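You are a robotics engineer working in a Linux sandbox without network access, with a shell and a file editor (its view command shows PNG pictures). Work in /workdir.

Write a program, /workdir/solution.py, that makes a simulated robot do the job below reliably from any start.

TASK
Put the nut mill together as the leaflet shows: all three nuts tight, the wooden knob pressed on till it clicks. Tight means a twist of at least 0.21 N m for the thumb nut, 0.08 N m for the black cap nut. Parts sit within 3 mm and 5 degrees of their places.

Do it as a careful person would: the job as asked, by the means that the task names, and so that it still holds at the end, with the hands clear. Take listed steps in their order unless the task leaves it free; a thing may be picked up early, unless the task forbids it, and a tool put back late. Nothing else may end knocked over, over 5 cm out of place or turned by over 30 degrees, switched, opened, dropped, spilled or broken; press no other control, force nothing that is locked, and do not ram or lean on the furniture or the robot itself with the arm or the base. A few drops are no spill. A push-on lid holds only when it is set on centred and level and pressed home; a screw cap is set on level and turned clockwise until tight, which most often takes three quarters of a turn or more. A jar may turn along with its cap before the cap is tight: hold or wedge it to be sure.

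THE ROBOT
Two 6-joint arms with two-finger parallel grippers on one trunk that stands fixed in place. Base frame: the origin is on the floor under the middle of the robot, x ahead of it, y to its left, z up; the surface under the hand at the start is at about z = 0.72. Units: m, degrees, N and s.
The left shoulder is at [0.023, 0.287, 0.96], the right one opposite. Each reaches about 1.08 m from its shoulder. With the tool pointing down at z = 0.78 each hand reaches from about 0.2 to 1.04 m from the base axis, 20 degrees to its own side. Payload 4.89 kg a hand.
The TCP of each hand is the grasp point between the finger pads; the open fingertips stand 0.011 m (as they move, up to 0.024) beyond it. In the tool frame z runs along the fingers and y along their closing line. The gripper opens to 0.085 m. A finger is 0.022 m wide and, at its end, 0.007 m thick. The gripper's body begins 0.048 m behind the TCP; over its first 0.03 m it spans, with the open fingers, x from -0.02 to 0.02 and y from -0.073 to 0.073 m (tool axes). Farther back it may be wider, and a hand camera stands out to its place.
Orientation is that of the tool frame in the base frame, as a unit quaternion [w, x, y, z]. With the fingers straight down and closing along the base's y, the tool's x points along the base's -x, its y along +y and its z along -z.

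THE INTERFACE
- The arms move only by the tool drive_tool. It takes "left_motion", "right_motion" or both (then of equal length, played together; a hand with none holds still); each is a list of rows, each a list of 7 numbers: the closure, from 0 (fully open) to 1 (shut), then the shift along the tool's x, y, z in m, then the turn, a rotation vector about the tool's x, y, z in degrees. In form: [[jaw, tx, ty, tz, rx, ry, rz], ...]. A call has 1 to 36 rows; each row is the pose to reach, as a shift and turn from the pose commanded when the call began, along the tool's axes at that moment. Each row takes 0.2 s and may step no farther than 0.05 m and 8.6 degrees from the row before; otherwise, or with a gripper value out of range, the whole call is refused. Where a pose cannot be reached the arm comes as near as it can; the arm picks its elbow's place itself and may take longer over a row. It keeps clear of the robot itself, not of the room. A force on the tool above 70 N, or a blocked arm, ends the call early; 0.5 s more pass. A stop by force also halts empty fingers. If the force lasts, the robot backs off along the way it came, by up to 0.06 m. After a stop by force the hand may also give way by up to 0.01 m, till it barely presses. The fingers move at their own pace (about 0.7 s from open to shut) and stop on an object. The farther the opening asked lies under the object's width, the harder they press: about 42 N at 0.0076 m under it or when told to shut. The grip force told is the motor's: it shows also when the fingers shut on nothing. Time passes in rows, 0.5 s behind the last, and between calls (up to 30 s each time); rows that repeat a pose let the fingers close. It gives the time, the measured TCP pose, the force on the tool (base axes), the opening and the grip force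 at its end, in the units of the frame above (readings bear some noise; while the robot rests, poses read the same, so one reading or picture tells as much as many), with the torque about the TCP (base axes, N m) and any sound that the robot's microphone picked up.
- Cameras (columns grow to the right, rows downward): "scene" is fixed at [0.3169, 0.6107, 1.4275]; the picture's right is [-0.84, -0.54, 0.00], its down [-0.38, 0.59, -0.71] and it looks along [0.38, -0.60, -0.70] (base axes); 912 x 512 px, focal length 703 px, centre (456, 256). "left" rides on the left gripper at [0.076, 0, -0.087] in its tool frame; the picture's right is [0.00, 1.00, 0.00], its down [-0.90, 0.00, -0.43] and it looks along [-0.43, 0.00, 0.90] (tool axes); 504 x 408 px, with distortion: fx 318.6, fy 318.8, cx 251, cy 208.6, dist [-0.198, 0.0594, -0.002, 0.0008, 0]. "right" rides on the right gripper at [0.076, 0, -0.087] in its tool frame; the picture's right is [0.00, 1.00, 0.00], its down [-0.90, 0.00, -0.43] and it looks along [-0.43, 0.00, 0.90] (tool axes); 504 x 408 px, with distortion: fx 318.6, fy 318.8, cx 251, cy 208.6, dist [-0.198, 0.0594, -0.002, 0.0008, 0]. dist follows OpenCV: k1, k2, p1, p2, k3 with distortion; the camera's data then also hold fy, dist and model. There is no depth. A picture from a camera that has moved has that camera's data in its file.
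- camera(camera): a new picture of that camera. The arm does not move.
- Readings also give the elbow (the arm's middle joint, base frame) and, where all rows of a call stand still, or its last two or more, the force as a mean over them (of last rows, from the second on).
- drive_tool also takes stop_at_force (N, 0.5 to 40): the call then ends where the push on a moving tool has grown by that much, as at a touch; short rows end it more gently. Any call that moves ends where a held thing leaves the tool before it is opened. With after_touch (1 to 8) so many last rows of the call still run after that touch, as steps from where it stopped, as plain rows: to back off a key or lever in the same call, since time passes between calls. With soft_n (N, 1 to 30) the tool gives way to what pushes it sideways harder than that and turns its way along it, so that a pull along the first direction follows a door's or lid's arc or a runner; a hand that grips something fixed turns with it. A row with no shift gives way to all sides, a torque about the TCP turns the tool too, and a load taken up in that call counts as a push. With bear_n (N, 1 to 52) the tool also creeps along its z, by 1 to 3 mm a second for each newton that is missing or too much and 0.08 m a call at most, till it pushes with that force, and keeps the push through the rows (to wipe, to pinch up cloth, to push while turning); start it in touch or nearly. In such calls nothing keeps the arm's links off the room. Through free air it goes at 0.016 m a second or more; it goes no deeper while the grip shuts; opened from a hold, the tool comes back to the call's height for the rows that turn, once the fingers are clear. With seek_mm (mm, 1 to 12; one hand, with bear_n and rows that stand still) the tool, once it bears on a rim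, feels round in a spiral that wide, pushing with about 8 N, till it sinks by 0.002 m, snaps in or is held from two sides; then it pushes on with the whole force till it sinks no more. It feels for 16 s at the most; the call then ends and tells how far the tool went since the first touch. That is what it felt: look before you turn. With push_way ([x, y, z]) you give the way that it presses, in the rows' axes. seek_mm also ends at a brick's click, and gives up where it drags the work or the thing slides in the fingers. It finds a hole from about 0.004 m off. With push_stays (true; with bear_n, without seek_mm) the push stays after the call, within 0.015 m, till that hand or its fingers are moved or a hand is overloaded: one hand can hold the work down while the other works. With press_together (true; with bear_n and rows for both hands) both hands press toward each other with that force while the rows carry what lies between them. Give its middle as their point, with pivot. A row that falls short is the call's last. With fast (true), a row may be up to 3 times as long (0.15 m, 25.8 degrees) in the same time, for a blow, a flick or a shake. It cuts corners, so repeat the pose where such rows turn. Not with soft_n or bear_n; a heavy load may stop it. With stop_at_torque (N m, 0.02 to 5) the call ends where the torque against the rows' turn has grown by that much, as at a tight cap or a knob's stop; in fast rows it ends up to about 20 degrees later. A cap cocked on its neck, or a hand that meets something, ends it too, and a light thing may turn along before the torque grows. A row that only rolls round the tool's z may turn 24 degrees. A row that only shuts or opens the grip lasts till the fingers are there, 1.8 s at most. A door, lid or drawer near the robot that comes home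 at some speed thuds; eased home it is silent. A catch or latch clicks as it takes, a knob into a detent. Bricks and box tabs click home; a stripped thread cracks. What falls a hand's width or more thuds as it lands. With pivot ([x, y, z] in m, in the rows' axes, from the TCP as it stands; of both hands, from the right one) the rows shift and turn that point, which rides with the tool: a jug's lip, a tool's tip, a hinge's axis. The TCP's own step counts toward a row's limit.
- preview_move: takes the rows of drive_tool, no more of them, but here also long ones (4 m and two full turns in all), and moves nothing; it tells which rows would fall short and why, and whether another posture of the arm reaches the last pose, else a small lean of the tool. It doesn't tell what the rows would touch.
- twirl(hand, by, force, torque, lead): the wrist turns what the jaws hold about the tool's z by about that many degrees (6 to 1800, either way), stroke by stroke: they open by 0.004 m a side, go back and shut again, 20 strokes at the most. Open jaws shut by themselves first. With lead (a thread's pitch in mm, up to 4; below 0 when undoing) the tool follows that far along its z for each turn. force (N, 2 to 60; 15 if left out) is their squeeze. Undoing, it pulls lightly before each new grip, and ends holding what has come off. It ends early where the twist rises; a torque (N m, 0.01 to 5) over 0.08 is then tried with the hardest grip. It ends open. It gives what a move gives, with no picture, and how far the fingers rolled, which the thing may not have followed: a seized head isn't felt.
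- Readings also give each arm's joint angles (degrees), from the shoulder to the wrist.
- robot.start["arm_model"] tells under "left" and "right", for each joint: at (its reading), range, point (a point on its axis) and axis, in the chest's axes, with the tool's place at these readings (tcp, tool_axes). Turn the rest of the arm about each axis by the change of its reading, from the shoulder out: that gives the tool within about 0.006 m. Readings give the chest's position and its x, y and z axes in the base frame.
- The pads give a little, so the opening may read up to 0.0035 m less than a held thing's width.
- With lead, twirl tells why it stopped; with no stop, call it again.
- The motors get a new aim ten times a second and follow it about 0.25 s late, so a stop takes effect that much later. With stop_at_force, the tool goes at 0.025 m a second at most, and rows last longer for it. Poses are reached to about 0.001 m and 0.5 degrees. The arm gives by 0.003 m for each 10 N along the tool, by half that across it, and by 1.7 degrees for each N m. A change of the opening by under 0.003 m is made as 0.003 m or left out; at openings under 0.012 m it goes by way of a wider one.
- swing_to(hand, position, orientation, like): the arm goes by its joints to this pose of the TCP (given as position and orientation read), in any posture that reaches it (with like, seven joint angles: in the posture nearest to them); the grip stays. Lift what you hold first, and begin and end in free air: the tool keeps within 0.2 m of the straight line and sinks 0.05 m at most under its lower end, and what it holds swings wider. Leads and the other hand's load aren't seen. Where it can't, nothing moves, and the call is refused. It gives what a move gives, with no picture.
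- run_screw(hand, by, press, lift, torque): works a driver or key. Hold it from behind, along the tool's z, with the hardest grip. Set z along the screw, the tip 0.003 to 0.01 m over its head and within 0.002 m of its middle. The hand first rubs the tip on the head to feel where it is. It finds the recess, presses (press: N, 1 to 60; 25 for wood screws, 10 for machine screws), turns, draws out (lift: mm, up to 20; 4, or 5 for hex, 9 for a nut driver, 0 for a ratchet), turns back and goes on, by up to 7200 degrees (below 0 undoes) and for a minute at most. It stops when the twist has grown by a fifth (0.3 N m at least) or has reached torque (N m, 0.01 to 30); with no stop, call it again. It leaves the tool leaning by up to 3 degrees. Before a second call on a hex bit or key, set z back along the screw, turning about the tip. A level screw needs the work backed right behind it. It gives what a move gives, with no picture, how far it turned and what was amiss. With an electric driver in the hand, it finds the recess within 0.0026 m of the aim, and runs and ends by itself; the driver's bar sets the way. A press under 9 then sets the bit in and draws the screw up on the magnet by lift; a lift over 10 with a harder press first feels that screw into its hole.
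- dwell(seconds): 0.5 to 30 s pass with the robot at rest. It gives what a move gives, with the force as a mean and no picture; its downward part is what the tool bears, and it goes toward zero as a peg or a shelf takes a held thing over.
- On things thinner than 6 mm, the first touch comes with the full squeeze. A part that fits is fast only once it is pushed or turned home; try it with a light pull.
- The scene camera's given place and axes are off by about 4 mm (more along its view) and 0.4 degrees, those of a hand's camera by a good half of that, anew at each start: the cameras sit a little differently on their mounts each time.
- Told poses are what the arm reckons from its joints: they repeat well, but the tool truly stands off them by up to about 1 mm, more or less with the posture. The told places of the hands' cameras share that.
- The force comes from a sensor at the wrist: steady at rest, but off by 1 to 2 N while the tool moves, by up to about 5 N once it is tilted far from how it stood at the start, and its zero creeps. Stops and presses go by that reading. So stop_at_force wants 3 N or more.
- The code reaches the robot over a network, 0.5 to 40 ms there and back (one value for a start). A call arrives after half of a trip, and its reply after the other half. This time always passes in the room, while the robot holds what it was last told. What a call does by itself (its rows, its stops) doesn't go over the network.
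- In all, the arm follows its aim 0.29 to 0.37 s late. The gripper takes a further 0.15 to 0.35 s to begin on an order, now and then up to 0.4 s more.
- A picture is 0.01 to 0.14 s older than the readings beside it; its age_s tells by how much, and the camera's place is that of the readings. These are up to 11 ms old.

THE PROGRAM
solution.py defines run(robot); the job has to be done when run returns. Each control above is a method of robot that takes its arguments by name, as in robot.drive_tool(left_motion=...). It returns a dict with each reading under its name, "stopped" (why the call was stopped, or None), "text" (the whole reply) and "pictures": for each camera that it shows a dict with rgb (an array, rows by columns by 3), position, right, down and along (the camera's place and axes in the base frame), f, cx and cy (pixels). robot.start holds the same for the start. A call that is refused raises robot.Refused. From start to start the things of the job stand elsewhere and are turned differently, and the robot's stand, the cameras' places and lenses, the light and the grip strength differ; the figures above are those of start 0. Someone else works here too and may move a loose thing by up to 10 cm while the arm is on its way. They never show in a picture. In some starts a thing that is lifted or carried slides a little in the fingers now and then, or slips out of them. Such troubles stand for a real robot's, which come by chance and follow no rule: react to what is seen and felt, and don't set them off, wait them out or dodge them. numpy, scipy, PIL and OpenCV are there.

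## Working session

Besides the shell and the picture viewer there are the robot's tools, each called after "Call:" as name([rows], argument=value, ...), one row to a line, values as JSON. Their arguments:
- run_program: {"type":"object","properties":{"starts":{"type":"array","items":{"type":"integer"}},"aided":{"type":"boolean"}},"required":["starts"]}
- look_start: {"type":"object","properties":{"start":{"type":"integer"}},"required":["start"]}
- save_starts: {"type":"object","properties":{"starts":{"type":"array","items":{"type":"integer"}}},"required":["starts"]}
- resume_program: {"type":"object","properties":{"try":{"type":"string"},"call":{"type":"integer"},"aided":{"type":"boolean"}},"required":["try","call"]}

Start 0 reads:
t: 0.0
left_position: [0.6483, 0.1188, 1.0051]
left_orientation: [0.0, 0.0, 1.0, -0.001]
left_contact_force: [0.0, 0.0, 0.0]
left_moment: [0.0, 0.0, 0.0]
left_finger_gap: 0.0853
left_grasp_force: 0.0
left_joint angles: [15.4, 23.4, 0.0, 81.9, 105.3, 90.0, 15.4]
left_elbow: [0.2211, 0.3679, 1.35]
right_position: [0.6532, -0.3816, 1.0193]
right_orientation: [0.0, 0.0, 1.0, -0.002]
right_contact_force: [0.0, 0.0, 0.0]
right_moment: [0.0, 0.0, 0.0]
right_finger_gap: 0.0853
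right_grasp_force: 0.2
right_joint angles: [-9.2, 14.1, 0.0, 92.4, 106.5, 90.2, -9.2]
right_elbow: [0.1628, -0.43, 1.3718]
chest position: [-0.0002, 0.0, 0.9599]
chest axes: [[1.0, -0.0002, 0.0], [0.0002, 1.0, 0.0], [0.0, 0.0, 1.0]]
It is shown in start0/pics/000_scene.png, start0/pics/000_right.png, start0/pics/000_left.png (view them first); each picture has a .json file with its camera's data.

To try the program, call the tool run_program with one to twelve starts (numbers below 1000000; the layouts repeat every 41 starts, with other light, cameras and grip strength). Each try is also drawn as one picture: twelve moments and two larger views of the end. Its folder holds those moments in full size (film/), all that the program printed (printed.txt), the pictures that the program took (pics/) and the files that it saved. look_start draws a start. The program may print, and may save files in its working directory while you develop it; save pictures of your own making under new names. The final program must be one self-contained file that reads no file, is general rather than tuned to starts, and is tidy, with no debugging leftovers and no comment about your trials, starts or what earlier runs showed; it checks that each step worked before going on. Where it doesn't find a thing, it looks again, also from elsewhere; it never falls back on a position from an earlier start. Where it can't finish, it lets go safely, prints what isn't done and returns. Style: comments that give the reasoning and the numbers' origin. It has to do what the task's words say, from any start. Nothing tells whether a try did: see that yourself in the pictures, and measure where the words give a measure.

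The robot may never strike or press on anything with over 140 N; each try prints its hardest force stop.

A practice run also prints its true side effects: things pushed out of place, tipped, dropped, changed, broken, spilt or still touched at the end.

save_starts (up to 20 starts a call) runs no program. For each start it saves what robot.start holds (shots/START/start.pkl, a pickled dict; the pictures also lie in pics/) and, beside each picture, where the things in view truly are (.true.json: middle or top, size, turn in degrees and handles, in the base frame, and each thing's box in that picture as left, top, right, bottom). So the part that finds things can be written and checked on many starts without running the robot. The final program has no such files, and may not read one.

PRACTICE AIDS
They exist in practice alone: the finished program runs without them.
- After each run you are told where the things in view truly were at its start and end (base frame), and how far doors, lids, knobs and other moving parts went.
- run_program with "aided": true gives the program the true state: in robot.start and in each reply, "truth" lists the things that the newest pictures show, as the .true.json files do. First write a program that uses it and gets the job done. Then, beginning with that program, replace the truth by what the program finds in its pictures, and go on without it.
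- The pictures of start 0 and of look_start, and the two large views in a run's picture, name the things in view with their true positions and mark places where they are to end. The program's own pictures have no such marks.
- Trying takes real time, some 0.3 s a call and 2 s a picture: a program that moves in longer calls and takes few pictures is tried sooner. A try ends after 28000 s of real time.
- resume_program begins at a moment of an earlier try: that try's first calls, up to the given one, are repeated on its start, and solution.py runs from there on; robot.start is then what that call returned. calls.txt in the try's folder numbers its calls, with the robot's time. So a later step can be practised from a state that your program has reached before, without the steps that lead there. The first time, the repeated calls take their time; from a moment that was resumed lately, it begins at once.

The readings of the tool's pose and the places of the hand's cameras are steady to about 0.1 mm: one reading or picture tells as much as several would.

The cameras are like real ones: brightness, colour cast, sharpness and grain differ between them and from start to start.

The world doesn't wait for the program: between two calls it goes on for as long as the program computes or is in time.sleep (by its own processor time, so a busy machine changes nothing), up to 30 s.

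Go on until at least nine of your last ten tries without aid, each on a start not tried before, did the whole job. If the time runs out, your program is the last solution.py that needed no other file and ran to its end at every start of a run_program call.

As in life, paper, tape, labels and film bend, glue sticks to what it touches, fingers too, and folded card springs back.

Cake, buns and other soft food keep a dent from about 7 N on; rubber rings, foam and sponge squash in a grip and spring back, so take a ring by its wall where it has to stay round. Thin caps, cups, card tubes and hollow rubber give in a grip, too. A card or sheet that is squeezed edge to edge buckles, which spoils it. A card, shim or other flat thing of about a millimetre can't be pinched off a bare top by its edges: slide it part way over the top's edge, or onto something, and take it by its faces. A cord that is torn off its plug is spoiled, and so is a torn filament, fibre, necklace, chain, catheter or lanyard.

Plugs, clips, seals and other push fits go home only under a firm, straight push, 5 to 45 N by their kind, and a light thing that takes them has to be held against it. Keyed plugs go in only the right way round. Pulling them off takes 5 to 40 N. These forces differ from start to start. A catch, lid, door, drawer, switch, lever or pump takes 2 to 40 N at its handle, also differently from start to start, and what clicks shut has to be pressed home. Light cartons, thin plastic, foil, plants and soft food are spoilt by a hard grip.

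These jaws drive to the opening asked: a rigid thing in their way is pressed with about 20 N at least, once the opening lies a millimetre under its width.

```bash
cd /workdir; ls -laR . | head -50; cat start0/pics/*.json; nproc; free -g; python3 -c "import cv2, scipy, numpy; print(cv2.__version__, scipy.__version__, numpy.__version__)"; pip list 2>/dev/null
```

```text
.:
total 16
drwxr-xr-x  4 agent agent 4096 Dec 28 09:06 .
drwxr-xr-x 22 root  root  4096 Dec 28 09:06 ..
drwxr-xr-x  2 agent agent 4096 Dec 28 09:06 pics
drwxr-xr-x  3 agent agent 4096 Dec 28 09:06 start0

./pics:
total 8
drwxr-xr-x 2 agent agent 4096 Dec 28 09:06 .
drwxr-xr-x 4 agent agent 4096 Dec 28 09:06 ..

./start0:
total 12
drwxr-xr-x 3 agent agent 4096 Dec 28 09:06 .
drwxr-xr-x 4 agent agent 4096 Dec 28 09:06 ..
drwxr-xr-x 2 agent agent 4096 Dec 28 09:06 pics

./start0/pics:
total 1280
drwxr-xr-x 2 agent agent   4096 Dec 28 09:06 .
drwxr-xr-x 3 agent agent   4096 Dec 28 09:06 ..
-rw-r--r-- 1 agent agent    272 Jan  1  1970 000_left.json
-rw-r--r-- 1 agent agent 267361 Jan  1  1970 000_left.png
-rw-r--r-- 1 agent agent    273 Jan  1  1970 000_right.json
-rw-r--r-- 1 agent agent 264218 Jan  1  1970 000_right.png
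-rw-r--r-- 1 agent agent    198 Jan  1  1970 000_scene.json
-rw-r--r-- 1 agent agent 753093 Jan  1  1970 000_scene.png
{"position": [0.5726, 0.1178, 1.0917], "right": [0.0013, 1.0, -0.0012], "down": [0.9023, -0.0006, 0.431], "along": [0.431, -0.0016, -0.9023], "f": 318.6, "cx": 251.0, "cy": 208.6, "fy": 318.8, "dist": [-0.198, 0.0594, -0.002, 0.0008, 0], "model": "radial", "age_s": 0.044}{"position": [0.5777, -0.3809, 1.1054], "right": [0.0008, 1.0, -0.004], "down": [0.9027, 0.0011, 0.4304], "along": [0.4304, -0.0039, -0.9027], "f": 318.6, "cx": 251.0, "cy": 208.6, "fy": 318.8, "dist": [-0.198, 0.0594, -0.002, 0.0008, 0], "model": "radial", "age_s": 0.045}{"position": [0.3169, 0.6107, 1.4275], "right": [-0.8415, -0.5402, 0.0], "down": [-0.3798, 0.5916, -0.7112], "along": [0.3842, -0.5985, -0.703], "f": 703.4, "cx": 456.0, "cy": 256.0, "age_s": 0.071}2
               total        used        free      shared  buff/cache   available
Mem:               3           0           3           0           0           3
Swap:              0           0           0
4.12.0 1.16.1 2.3.5
```

View /workdir/start0/pics/000_scene.png

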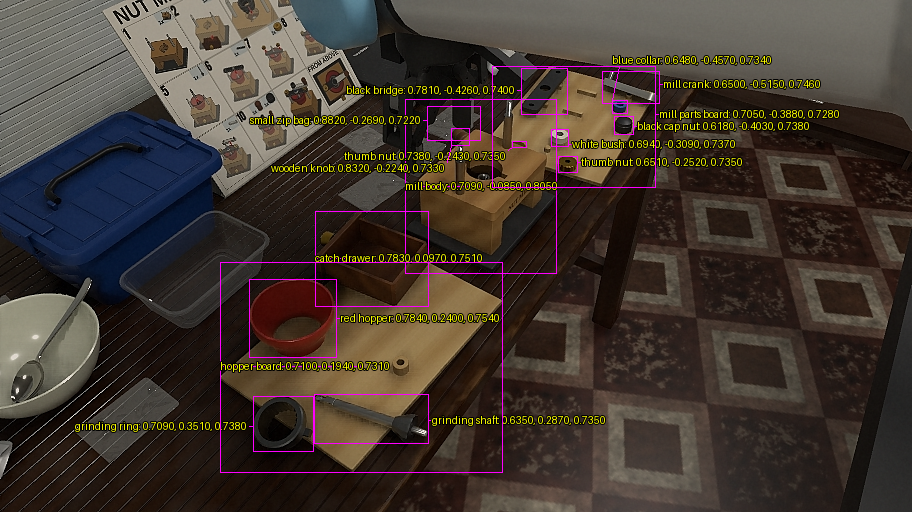

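View /workdir/start0/pics/000_right.png

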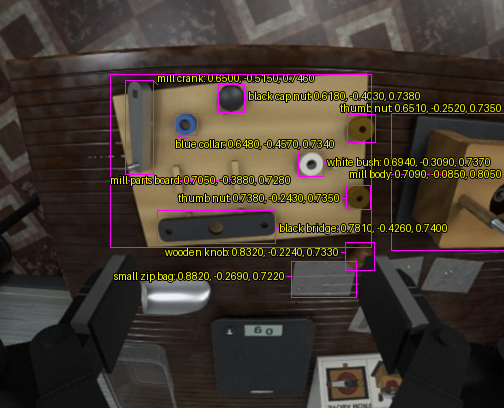

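View /workdir/start0/pics/000_left.png

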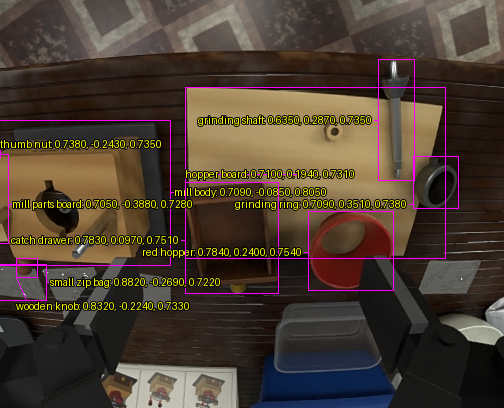

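Call:
save_starts(starts=[0,1,2,3,4,5,6,7,8,9,10,11,12,13,14,15,16,17,18,19])

```text
shots/0: start.pkl, pics/000_scene.true.json, pics/000_right.true.json, pics/000_left.true.json
shots/1: start.pkl, pics/000_scene.true.json, pics/000_right.true.json, pics/000_left.true.json
shots/2: start.pkl, pics/000_scene.true.json, pics/000_right.true.json, pics/000_left.true.json
shots/3: start.pkl, pics/000_scene.true.json, pics/000_right.true.json, pics/000_left.true.json
shots/4: start.pkl, pics/000_scene.true.json, pics/000_right.true.json, pics/000_left.true.json
shots/5: start.pkl, pics/000_scene.true.json, pics/000_right.true.json, pics/000_left.true.json
shots/6: start.pkl, pics/000_scene.true.json, pics/000_right.true.json, pics/000_left.true.json
shots/7: start.pkl, pics/000_scene.true.json, pics/000_right.true.json, pics/000_left.true.json
shots/8: start.pkl, pics/000_scene.true.json, pics/000_right.true.json, pics/000_left.true.json
shots/9: start.pkl, pics/000_scene.true.json, pics/000_right.true.json, pics/000_left.true.json
shots/10: start.pkl, pics/000_scene.true.json, pics/000_right.true.json, pics/000_left.true.json
shots/11: start.pkl, pics/000_scene.true.json, pics/000_right.true.json, pics/000_left.true.json
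shots/12: start.pkl, pics/000_scene.true.json, pics/000_right.true.json, pics/000_left.true.json
shots/13: start.pkl, pics/000_scene.true.json, pics/000_right.true.json, pics/000_left.true.json
shots/14: start.pkl, pics/000_scene.true.json, pics/000_right.true.json, pics/000_left.true.json
shots/15: start.pkl, pics/000_scene.true.json, pics/000_right.true.json, pics/000_left.true.json
shots/16: start.pkl, pics/000_scene.true.json, pics/000_right.true.json, pics/000_left.true.json
shots/17: start.pkl, pics/000_scene.true.json, pics/000_right.true.json, pics/000_left.true.json
shots/18: start.pkl, pics/000_scene.true.json, pics/000_right.true.json, pics/000_left.true.json
shots/19: start.pkl, pics/000_scene.true.json, pics/000_right.true.json, pics/000_left.true.json
```

```bash
cd /workdir; ls -R shots/0; for f in shots/0/pics/*.true.json; do echo $f; python3 -c "
import json,sys
d=json.load(open('$f'))
for x in (d if isinstance(d,list) else d.items()): print(x)
"; done; python3 -c "
import pickle
d=pickle.load(open('shots/0/start.pkl','rb'))
for k,v in d.items():
    if k!='pictures': print(k,':',v)
for k,v in d['pictures'].items(): print(k,{a:(b if a!='rgb' else b.shape) for a,b in v.items()})
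"
```

```text
shots/0:
pics
start.pkl

shots/0/pics:
000_left.json
000_left.png
000_left.true.json
000_right.json
000_right.png
000_right.true.json
000_scene.json
000_scene.png
000_scene.true.json
shots/0/pics/000_left.true.json
('time_s', 0.0)
('things', [{'name': 'mill body', 'centre': [0.709, -0.085, 0.805], 'size': [0.19, 0.15, 0.17], 'yaw': -91.0, 'tilt': 0, 'foot_top_z': [0.72, 0.89], 'box': [-14, 120, 170, 265]}, {'name': 'catch drawer', 'centre': [0.783, 0.097, 0.751], 'size': [0.104, 0.14, 0.046], 'yaw': 95.0, 'tilt': 0, 'foot_top_z': [0.728, 0.774], 'box': [185, 182, 278, 293]}, {'name': 'grinding ring', 'centre': [0.709, 0.351, 0.738], 'size': [0.058, 0.07, 0.024], 'yaw': 104.0, 'tilt': 17, 'foot_top_z': [0.716, 0.761], 'box': [413, 156, 458, 208]}, {'name': 'red hopper', 'centre': [0.784, 0.24, 0.754], 'size': [0.102, 0.102, 0.052], 'yaw': 176.0, 'tilt': 0, 'foot_top_z': [0.728, 0.78], 'box': [308, 211, 393, 290]}, {'name': 'grinding shaft', 'centre': [0.635, 0.287, 0.735], 'size': [0.033, 0.032, 0.14], 'yaw': 101.0, 'tilt': 91, 'foot_top_z': [0.717, 0.753], 'box': [378, 59, 414, 180]}, {'name': 'black bridge', 'centre': [0.781, -0.426, 0.74], 'size': [0.154, 0.032, 0.008], 'yaw': -85.0, 'tilt': 0, 'foot_top_z': [0.736, 0.744]}, {'name': 'white bush', 'centre': [0.694, -0.309, 0.737], 'size': [0.028, 0.027, 0.018], 'yaw': 140.0, 'tilt': 0, 'foot_top_z': [0.728, 0.745]}, {'name': 'blue collar', 'centre': [0.648, -0.457, 0.734], 'size': [0.024, 0.024, 0.012], 'yaw': -165.0, 'tilt': 0, 'foot_top_z': [0.728, 0.74]}, {'name': 'mill crank', 'centre': [0.65, -0.515, 0.746], 'size': [0.109, 0.028, 0.027], 'yaw': -6.0, 'tilt': 34, 'foot_top_z': [0.725, 0.766]}, {'name': 'thumb nut', 'centre': [0.651, -0.252, 0.735], 'size': [0.03, 0.029, 0.015], 'yaw': -152.0, 'tilt':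 0, 'foot_top_z': [0.728, 0.743]}, {'name': 'thumb nut', 'centre': [0.738, -0.243, 0.735], 'size': [0.03, 0.029, 0.015], 'yaw': -154.0, 'tilt': 0, 'foot_top_z': [0.728, 0.743], 'box': [-15, 197, -3, 217]}, {'name': 'black cap nut', 'centre': [0.618, -0.403, 0.738], 'size': [0.03, 0.029, 0.021], 'yaw': -112.0, 'tilt': 0, 'foot_top_z': [0.728, 0.749]}, {'name': 'wooden knob', 'centre': [0.832, -0.224, 0.733], 'size': [0.028, 0.028, 0.036], 'yaw': -142.0, 'tilt': 82, 'foot_top_z': [0.713, 0.754], 'box': [16, 258, 37, 277]}, {'name': 'hopper board', 'centre': [0.71, 0.194, 0.731], 'size': [0.3, 0.21, 0.023], 'yaw': -93.0, 'tilt': 0, 'foot_top_z': [0.72, 0.743], 'box': [185, 87, 445, 258]}, {'name': 'mill parts board', 'centre': [0.705, -0.388, 0.728], 'size': [0.3, 0.21, 0.017], 'yaw': -85.0, 'tilt': 0, 'foot_top_z': [0.72, 0.737], 'box': [-15, 154, 8, 243]}, {'name': 'small zip bag', 'centre': [0.882, -0.269, 0.722], 'corners': [[0.916, -0.224, 0.722], [0.851, -0.222, 0.722], [0.848, -0.316, 0.722], [0.913, -0.319, 0.722]], 'top_z': 0.723, 'box': [-13, 264, 46, 300]}])
shots/0/pics/000_right.true.json
('time_s', 0.0)
('things', [{'name': 'mill body', 'centre': [0.709, -0.085, 0.805], 'size': [0.19, 0.15, 0.17], 'yaw': -91.0, 'tilt': 0, 'foot_top_z': [0.72, 0.89], 'box': [391, 113, 518, 250]}, {'name': 'catch drawer', 'centre': [0.783, 0.097, 0.751], 'size': [0.104, 0.14, 0.046], 'yaw': 95.0, 'tilt': 0, 'foot_top_z': [0.728, 0.774]}, {'name': 'grinding ring', 'centre': [0.709, 0.351, 0.738], 'size': [0.058, 0.07, 0.024], 'yaw': 104.0, 'tilt': 17, 'foot_top_z': [0.716, 0.761]}, {'name': 'red hopper', 'centre': [0.784, 0.24, 0.754], 'size': [0.102, 0.102, 0.052], 'yaw': 176.0, 'tilt': 0, 'foot_top_z': [0.728, 0.78]}, {'name': 'grinding shaft', 'centre': [0.635, 0.287, 0.735],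 'size': [0.033, 0.032, 0.14], 'yaw': 101.0, 'tilt': 91, 'foot_top_z': [0.717, 0.753]}, {'name': 'black bridge', 'centre': [0.781, -0.426, 0.74], 'size': [0.154, 0.032, 0.008], 'yaw': -85.0, 'tilt': 0, 'foot_top_z': [0.736, 0.744], 'box': [157, 210, 275, 243]}, {'name': 'white bush', 'centre': [0.694, -0.309, 0.737], 'size': [0.028, 0.027, 0.018], 'yaw': 140.0, 'tilt': 0, 'foot_top_z': [0.728, 0.745], 'box': [298, 151, 323, 176]}, {'name': 'blue collar', 'centre': [0.648, -0.457, 0.734], 'size': [0.024, 0.024, 0.012], 'yaw': -165.0, 'tilt': 0, 'foot_top_z': [0.728, 0.74], 'box': [175, 113, 197, 135]}, {'name': 'mill crank', 'centre': [0.65, -0.515, 0.746], 'size': [0.109, 0.028, 0.027], 'yaw': -6.0, 'tilt': 34, 'foot_top_z': [0.725, 0.766], 'box': [125, 80, 153, 174]}, {'name': 'thumb nut', 'centre': [0.651, -0.252, 0.735], 'size': [0.03, 0.029, 0.015], 'yaw': -152.0, 'tilt': 0, 'foot_top_z': [0.728, 0.743], 'box': [347, 114, 375, 142]}, {'name': 'thumb nut', 'centre': [0.738, -0.243, 0.735], 'size': [0.03, 0.029, 0.015], 'yaw': -154.0, 'tilt': 0, 'foot_top_z': [0.728, 0.743], 'box': [346, 185, 370, 209]}, {'name': 'black cap nut', 'centre': [0.618, -0.403, 0.738], 'size': [0.03, 0.029, 0.021], 'yaw': -112.0, 'tilt': 0, 'foot_top_z': [0.728, 0.749], 'box': [218, 84, 244, 112]}, {'name': 'wooden knob', 'centre': [0.832, -0.224, 0.733], 'size': [0.028, 0.028, 0.036], 'yaw': -142.0, 'tilt': 82, 'foot_top_z': [0.713, 0.754], 'box': [345, 242, 374, 270]}, {'name': 'hopper board', 'centre': [0.71, 0.194, 0.731], 'size': [0.3, 0.21, 0.023], 'yaw': -93.0, 'tilt': 0, 'foot_top_z': [0.72, 0.743]}, {'name': 'mill parts board', 'centre': [0.705, -0.388, 0.728], 'size': [0.3, 0.21, 0.017], 'yaw': -85.0, 'tilt': 0, 'foot_top_z': [0.72, 0.737], 'box': [110, 74, 371, 247]}, {'name': 'small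 zip bag', 'centre': [0.882, -0.269, 0.722], 'corners': [[0.916, -0.224, 0.722], [0.851, -0.222, 0.722], [0.848, -0.316, 0.722], [0.913, -0.319, 0.722]], 'top_z': 0.723, 'box': [291, 261, 356, 297]}])
shots/0/pics/000_scene.true.json
('time_s', 0.0)
('things', [{'name': 'mill body', 'centre': [0.709, -0.085, 0.805], 'size': [0.19, 0.15, 0.17], 'yaw': -91.0, 'tilt': 0, 'foot_top_z': [0.72, 0.89], 'box': [405, 99, 556, 273]}, {'name': 'catch drawer', 'centre': [0.783, 0.097, 0.751], 'size': [0.104, 0.14, 0.046], 'yaw': 95.0, 'tilt': 0, 'foot_top_z': [0.728, 0.774], 'box': [315, 211, 428, 306]}, {'name': 'grinding ring', 'centre': [0.709, 0.351, 0.738], 'size': [0.058, 0.07, 0.024], 'yaw': 104.0, 'tilt': 17, 'foot_top_z': [0.716, 0.761], 'box': [253, 396, 313, 451]}, {'name': 'red hopper', 'centre': [0.784, 0.24, 0.754], 'size': [0.102, 0.102, 0.052], 'yaw': 176.0, 'tilt': 0, 'foot_top_z': [0.728, 0.78], 'box': [249, 279, 336, 357]}, {'name': 'grinding shaft', 'centre': [0.635, 0.287, 0.735], 'size': [0.033, 0.032, 0.14], 'yaw': 101.0, 'tilt': 91, 'foot_top_z': [0.717, 0.753], 'box': [314, 394, 428, 443]}, {'name': 'black bridge', 'centre': [0.781, -0.426, 0.74], 'size': [0.154, 0.032, 0.008], 'yaw': -85.0, 'tilt': 0, 'foot_top_z': [0.736, 0.744], 'box': [521, 68, 567, 114]}, {'name': 'white bush', 'centre': [0.694, -0.309, 0.737], 'size': [0.028, 0.027, 0.018], 'yaw': 140.0, 'tilt': 0, 'foot_top_z': [0.728, 0.745], 'box': [551, 129, 568, 146]}, {'name': 'blue collar', 'centre': [0.648, -0.457, 0.734], 'size': [0.024, 0.024, 0.012], 'yaw': -165.0, 'tilt': 0, 'foot_top_z': [0.728, 0.74], 'box': [612, 100, 627, 113]}, {'name': 'mill crank', 'centre': [0.65, -0.515, 0.746], 'size': [0.109, 0.028, 0.027], 'yaw': -6.0, 'tilt': 34, 'foot_top_z': [0.725, 0.766], 'box': [602, 71, 659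, 103]}, {'name': 'thumb nut', 'centre': [0.651, -0.252, 0.735], 'size': [0.03, 0.029, 0.015], 'yaw': -152.0, 'tilt': 0, 'foot_top_z': [0.728, 0.743], 'box': [558, 156, 577, 172]}, {'name': 'thumb nut', 'centre': [0.738, -0.243, 0.735], 'size': [0.03, 0.029, 0.015], 'yaw': -154.0, 'tilt': 0, 'foot_top_z': [0.728, 0.743], 'box': [512, 141, 526, 147]}, {'name': 'black cap nut', 'centre': [0.618, -0.403, 0.738], 'size': [0.03, 0.029, 0.021], 'yaw': -112.0, 'tilt': 0, 'foot_top_z': [0.728, 0.749], 'box': [614, 116, 633, 134]}, {'name': 'wooden knob', 'centre': [0.832, -0.224, 0.733], 'size': [0.028, 0.028, 0.036], 'yaw': -142.0, 'tilt': 82, 'foot_top_z': [0.713, 0.754], 'box': [451, 128, 469, 145]}, {'name': 'hopper board', 'centre': [0.71, 0.194, 0.731], 'size': [0.3, 0.21, 0.023], 'yaw': -93.0, 'tilt': 0, 'foot_top_z': [0.72, 0.743], 'box': [220, 262, 502, 472]}, {'name': 'mill parts board', 'centre': [0.705, -0.388, 0.728], 'size': [0.3, 0.21, 0.017], 'yaw': -85.0, 'tilt': 0, 'foot_top_z': [0.72, 0.737], 'box': [492, 66, 655, 187]}, {'name': 'small zip bag', 'centre': [0.882, -0.269, 0.722], 'corners': [[0.916, -0.224, 0.722], [0.851, -0.222, 0.722], [0.848, -0.316, 0.722], [0.913, -0.319, 0.722]], 'top_z': 0.723, 'box': [427, 106, 480, 140]}])
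stopped : None
text : t: 0.0
left_position: [0.6483, 0.1188, 1.0051]
left_orientation: [0.0, 0.0, 1.0, -0.001]
left_contact_force: [0.0, 0.0, 0.0]
left_moment: [0.0, 0.0, 0.0]
left_finger_gap: 0.0853
left_grasp_force: 0.0
left_joint angles: [15.4, 23.4, 0.0, 81.9, 105.3, 90.0, 15.4]
left_elbow: [0.2211, 0.3679, 1.35]
right_position: [0.6532, -0.3816, 1.0193]
right_orientation: [0.0, 0.0, 1.0, -0.002]
right_contact_force: [0.0, 0.0, 0.0]
right_moment: [0.0, 0.0, 0.0]
right_finger_gap: 0.0853
right_grasp_force: 0.2
right_joint angles: [-9.2, 14.1, 0.0, 92.4, 106.5, 90.2, -9.2]
right_elbow: [0.1628, -0.43, 1.3718]
chest position: [-0.0002, 0.0, 0.9599]
chest axes: [[1.0, -0.0002, 0.0], [0.0002, 1.0, 0.0], [0.0, 0.0, 1.0]]
t : 0.0
left_position : [0.6483, 0.1188, 1.0051]
left_orientation : [0.0, 0.0, 1.0, -0.001]
left_contact_force : [0.0, 0.0, 0.0]
left_moment : [0.0, 0.0, 0.0]
left_finger_gap : 0.0853
left_grasp_force : 0.0
left_joint angles : [15.4, 23.4, 0.0, 81.9, 105.3, 90.0, 15.4]
left_elbow : [0.2211, 0.3679, 1.35]
right_position : [0.6532, -0.3816, 1.0193]
right_orientation : [0.0, 0.0, 1.0, -0.002]
right_contact_force : [0.0, 0.0, 0.0]
right_moment : [0.0, 0.0, 0.0]
right_finger_gap : 0.0853
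right_grasp_force : 0.2
right_joint angles : [-9.2, 14.1, 0.0, 92.4, 106.5, 90.2, -9.2]
right_elbow : [0.1628, -0.43, 1.3718]
chest position : [-0.0002, 0.0, 0.9599]
chest axes : [[1.0, -0.0002, 0.0], [0.0002, 1.0, 0.0], [0.0, 0.0, 1.0]]
arm_model : {'left': {'at': [15.38, 23.39, 0.0, 81.87, 105.3, 89.95, 15.35], 'range': [[-170.0, 170.0], [-95.0, 112.0], [0.0, 0.0], [2.0, 164.0], [-66.0, 273.0], [-170.0, 170.0], [-175.0, 175.0]], 'point': [[0.06, 0.42, 0.0], [0.0234, 0.2869, 0.0], [0.0234, 0.2869, 0.0], [0.2209, 0.3685, 0.3901], [0.5855, 0.2682, 0.2868], [0.5518, 0.1458, 0.2868], [0.6483, 0.1192, 0.1869]], 'axis': [[0.0, 0.0, -1.0], [0.2652, 0.9642, 0.0], [0.0, 0.0, 0.0], [0.2652, 0.9642, 0.0], [-0.2652, -0.9642, 0.0], [0.9642, -0.2652, 0.0006], [-0.0004, 0.0009, 1.0]], 'slides': [False, False, False, False, False, False, False], 'tcp': [0.6483, 0.119, 0.0449], 'tool_axes': [[-1.0, 0.0004, -0.0004], [0.0004, 1.0, -0.0009], [0.0004, -0.0009, -1.0]]}, 'right': {'at': [-9.22, 14.07, 0.0, 92.37, 106.45, 90.22, -9.22], 'range': [[-170.0, 170.0], [-95.0, 112.0], [0.0, 0.0], [2.0, 164.0], [-66.0, 273.0], [-170.0, 170.0], [-175.0, 175.0]], 'point': [[0.06, -0.42, 0.0], [0.0821, -0.2838, 0.0], [0.0821, -0.2838, 0.0], [0.1631, -0.4296, 0.4122], [0.5342, -0.4899, 0.3013], [0.5546, -0.3645, 0.3013], [0.6532, -0.3809, 0.2013]], 'axis': [[0.0, 0.0, 1.0], [0.1602, 0.9871, 0.0], [0.0, 0.0, 0.0], [0.1602, 0.9871, 0.0], [-0.1602, -0.9871, 0.0], [-0.9871, 0.1602, -0.0001], [-0.0005, -0.0038, -1.0]], 'slides': [False, False, False, False, False, False, False], 'tcp': [0.6532, -0.3814, 0.0592], 'tool_axes': [[-1.0, 0.0, 0.0005], [-0.0001, 1.0, -0.0038], [-0.0005, -0.0038, -1.0]]}}
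scene {'position': array([0.3169, 0.6107, 1.4275]), 'right': array([-0.8415, -0.5402,  0.    ]), 'down': array([-0.3798,  0.5916, -0.7112]), 'along': array([ 0.3842, -0.5985, -0.703 ]), 'f': 703.4, 'cx': 456.0, 'cy': 256.0, 'age_s': 0.071, 'rgb': (512, 912, 3)}
right {'position': array([ 0.5777, -0.3809,  1.1054]), 'right': array([ 8.e-04,  1.e+00, -4.e-03]), 'down': array([0.9027, 0.0011, 0.4304]), 'along': array([ 0.4304, -0.0039, -0.9027]), 'f': 318.6, 'cx': 251.0, 'cy': 208.6, 'fy': 318.8, 'dist': array([-0.198 ,  0.0594, -0.002 ,  0.0008,  0.    ]), 'model': 'radial', 'age_s': 0.045, 'rgb': (408, 504, 3)}
left {'position': array([0.5726, 0.1178, 1.0917]), 'right': array([ 0.0013,  1.    , -0.0012]), 'down': array([ 9.023e-01, -6.000e-04,  4.310e-01]), 'along': array([ 0.431 , -0.0016, -0.9023]), 'f': 318.6, 'cx': 251.0, 'cy': 208.6, 'fy': 318.8, 'dist': array([-0.198 ,  0.0594, -0.002 ,  0.0008,  0.    ]), 'model': 'radial', 'age_s': 0.044, 'rgb': (408, 504, 3)}
```

Call:
save_starts(starts=[20,21,22,23,24,25,26,27,28,29])

```text
shots/20: start.pkl, pics/000_scene.true.json, pics/000_right.true.json, pics/000_left.true.json
shots/21: start.pkl, pics/000_scene.true.json, pics/000_right.true.json, pics/000_left.true.json
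shots/22: start.pkl, pics/000_scene.true.json, pics/000_right.true.json, pics/000_left.true.json
shots/23: start.pkl, pics/000_scene.true.json, pics/000_right.true.json, pics/000_left.true.json
shots/24: start.pkl, pics/000_scene.true.json, pics/000_right.true.json, pics/000_left.true.json
shots/25: start.pkl, pics/000_scene.true.json, pics/000_right.true.json, pics/000_left.true.json
shots/26: start.pkl, pics/000_scene.true.json, pics/000_right.true.json, pics/000_left.true.json
shots/27: start.pkl, pics/000_scene.true.json, pics/000_right.true.json, pics/000_left.true.json
shots/28: start.pkl, pics/000_scene.true.json, pics/000_right.true.json, pics/000_left.true.json
shots/29: start.pkl, pics/000_scene.true.json, pics/000_right.true.json, pics/000_left.true.json
```

```bash
cd /workdir; mkdir -p v; cat > mont.py <<'E'
import sys, cv2, numpy as np
def mont(files, cols, out, scale=1.0, label=True):
    ims=[cv2.imread(f) if isinstance(f,str) else f for f in files]
    h=max(i.shape[0] for i in ims); w=max(i.shape[1] for i in ims)
    rows=(len(ims)+cols-1)//cols
    M=np.zeros((rows*h,cols*w,3),np.uint8)
    for k,i in enumerate(ims):
        M[k//cols*h:k//cols*h+i.shape[0],k%cols*w:k%cols*w+i.shape[1]]=i
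        if label and isinstance(files[k],str):
            cv2.putText(M,files[k][-34:],(k%cols*w+3,k//cols*h+14),0,0.45,(0,255,255),1)
    if scale!=1: M=cv2.resize(M,None,fx=scale,fy=scale,interpolation=cv2.INTER_CUBIC if scale>1 else cv2.INTER_AREA)
    cv2.imwrite(out,M)
if __name__=='__main__':
    mont(sys.argv[4:],int(sys.argv[2]),sys.argv[1],float(sys.argv[3]))
E
python3 mont.py v/a.png 2 1 shots/{1,2,3,4,5,6}/pics/000_scene.png
python3 -c "
import cv2
i=cv2.imread('shots/0/pics/000_scene.png')
cv2.imwrite('v/b.png',cv2.resize(i,None,fx=2,fy=2,interpolation=cv2.INTER_CUBIC))"
```

```text
(no output)
```

View /workdir/v/a.png

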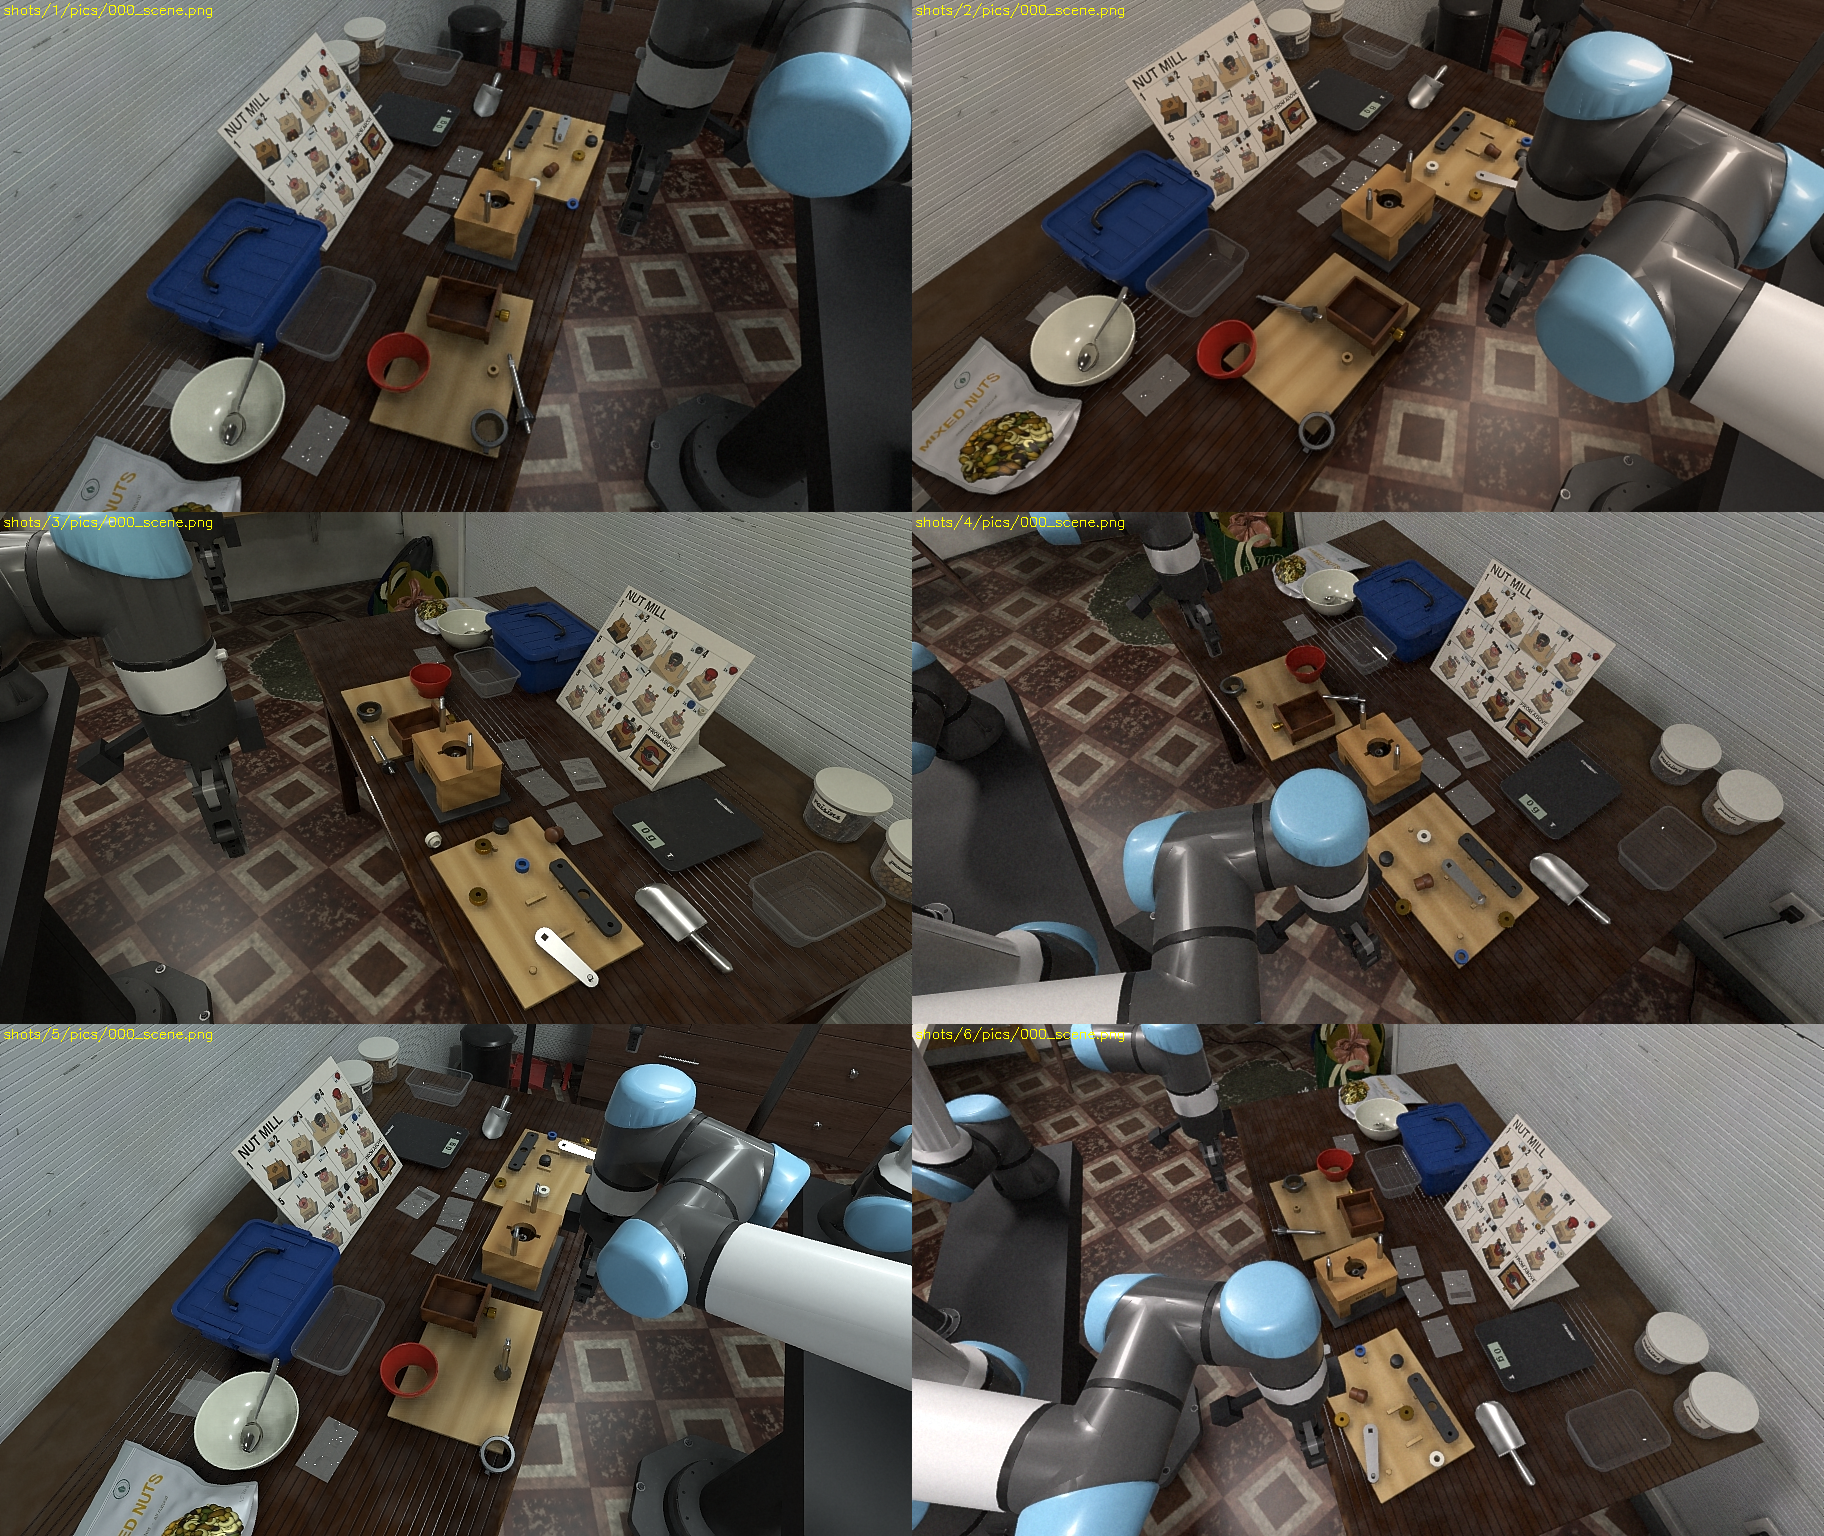

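View /workdir/v/b.png

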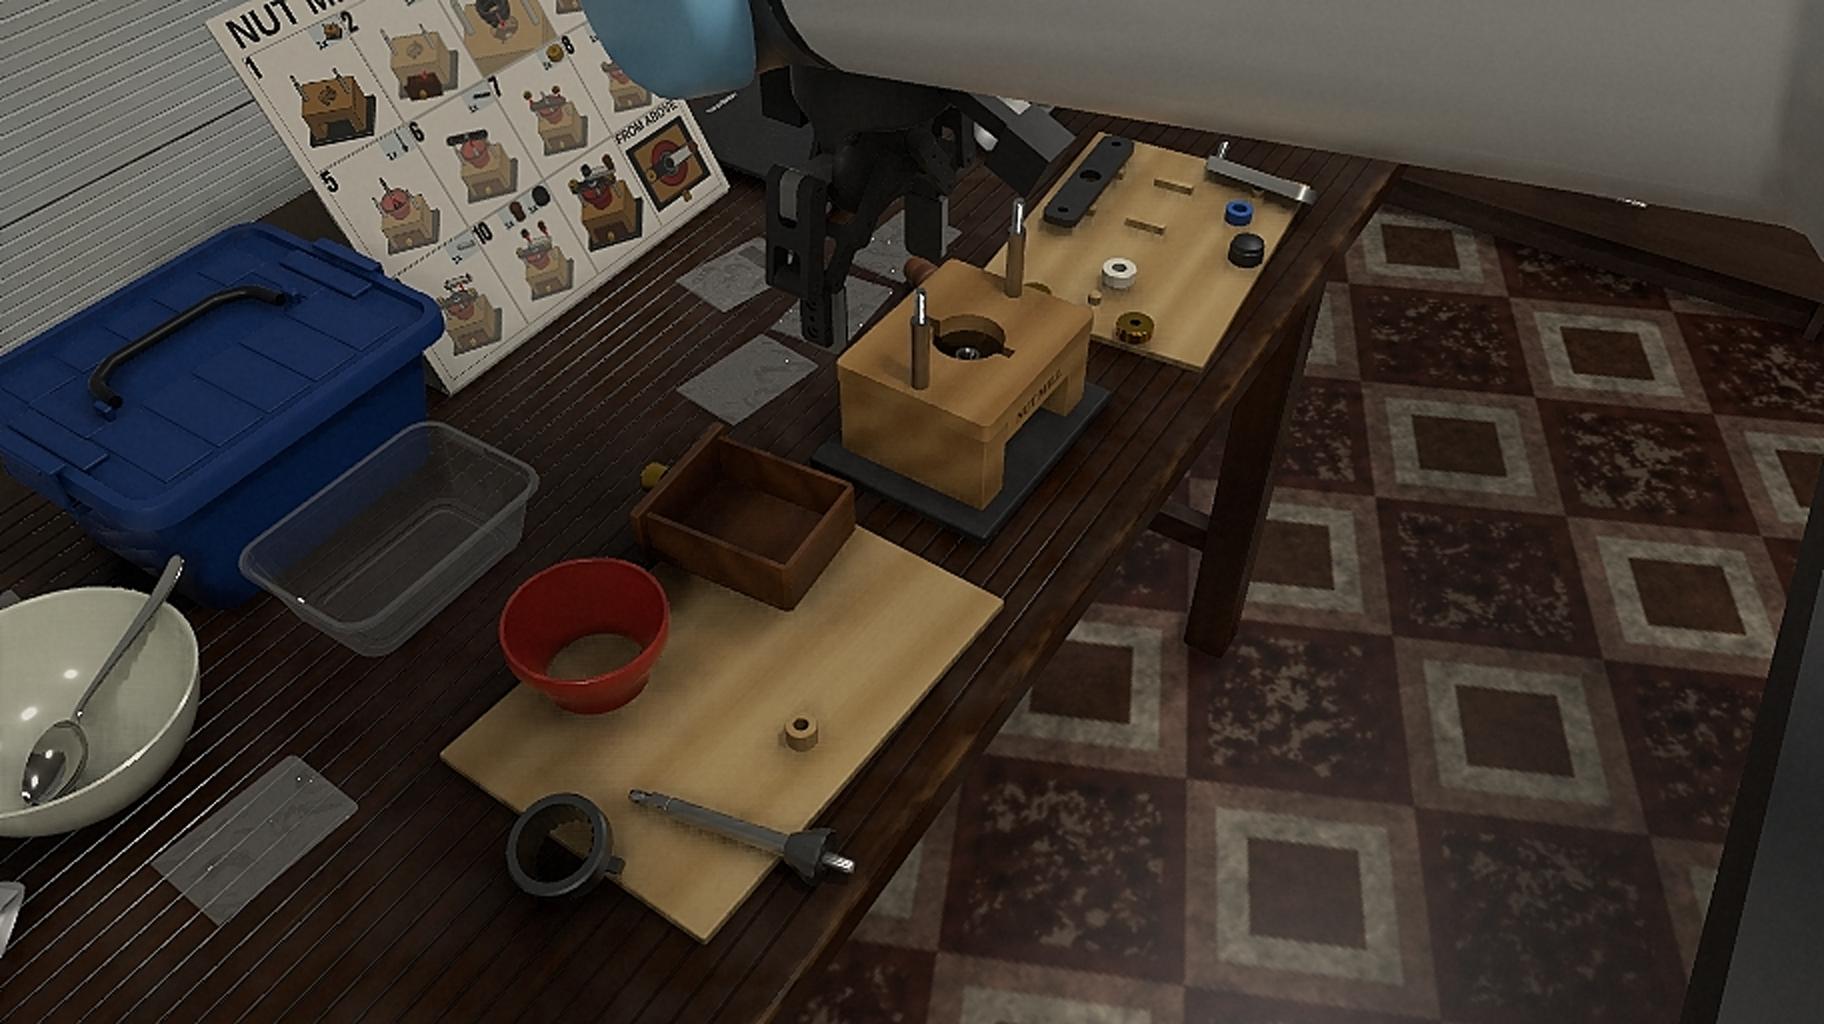

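Call:
save_starts(starts=[30,31,32,33,34,35,36,37,38,39,40,41,42,82])

```text
shots/30: start.pkl, pics/000_scene.true.json, pics/000_right.true.json, pics/000_left.true.json
shots/31: start.pkl, pics/000_scene.true.json, pics/000_right.true.json, pics/000_left.true.json
shots/32: start.pkl, pics/000_scene.true.json, pics/000_right.true.json, pics/000_left.true.json
shots/33: start.pkl, pics/000_scene.true.json, pics/000_right.true.json, pics/000_left.true.json
shots/34: start.pkl, pics/000_scene.true.json, pics/000_right.true.json, pics/000_left.true.json
shots/35: start.pkl, pics/000_scene.true.json, pics/000_right.true.json, pics/000_left.true.json
shots/36: start.pkl, pics/000_scene.true.json, pics/000_right.true.json, pics/000_left.true.json
shots/37: start.pkl, pics/000_scene.true.json, pics/000_right.true.json, pics/000_left.true.json
shots/38: start.pkl, pics/000_scene.true.json, pics/000_right.true.json, pics/000_left.true.json
shots/39: start.pkl, pics/000_scene.true.json, pics/000_right.true.json, pics/000_left.true.json
shots/40: start.pkl, pics/000_scene.true.json, pics/000_right.true.json, pics/000_left.true.json
shots/41: start.pkl, pics/000_scene.true.json, pics/000_right.true.json, pics/000_left.true.json
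shots/42: start.pkl, pics/000_scene.true.json, pics/000_right.true.json, pics/000_left.true.json
shots/82: start.pkl, pics/000_scene.true.json, pics/000_right.true.json, pics/000_left.true.json
```

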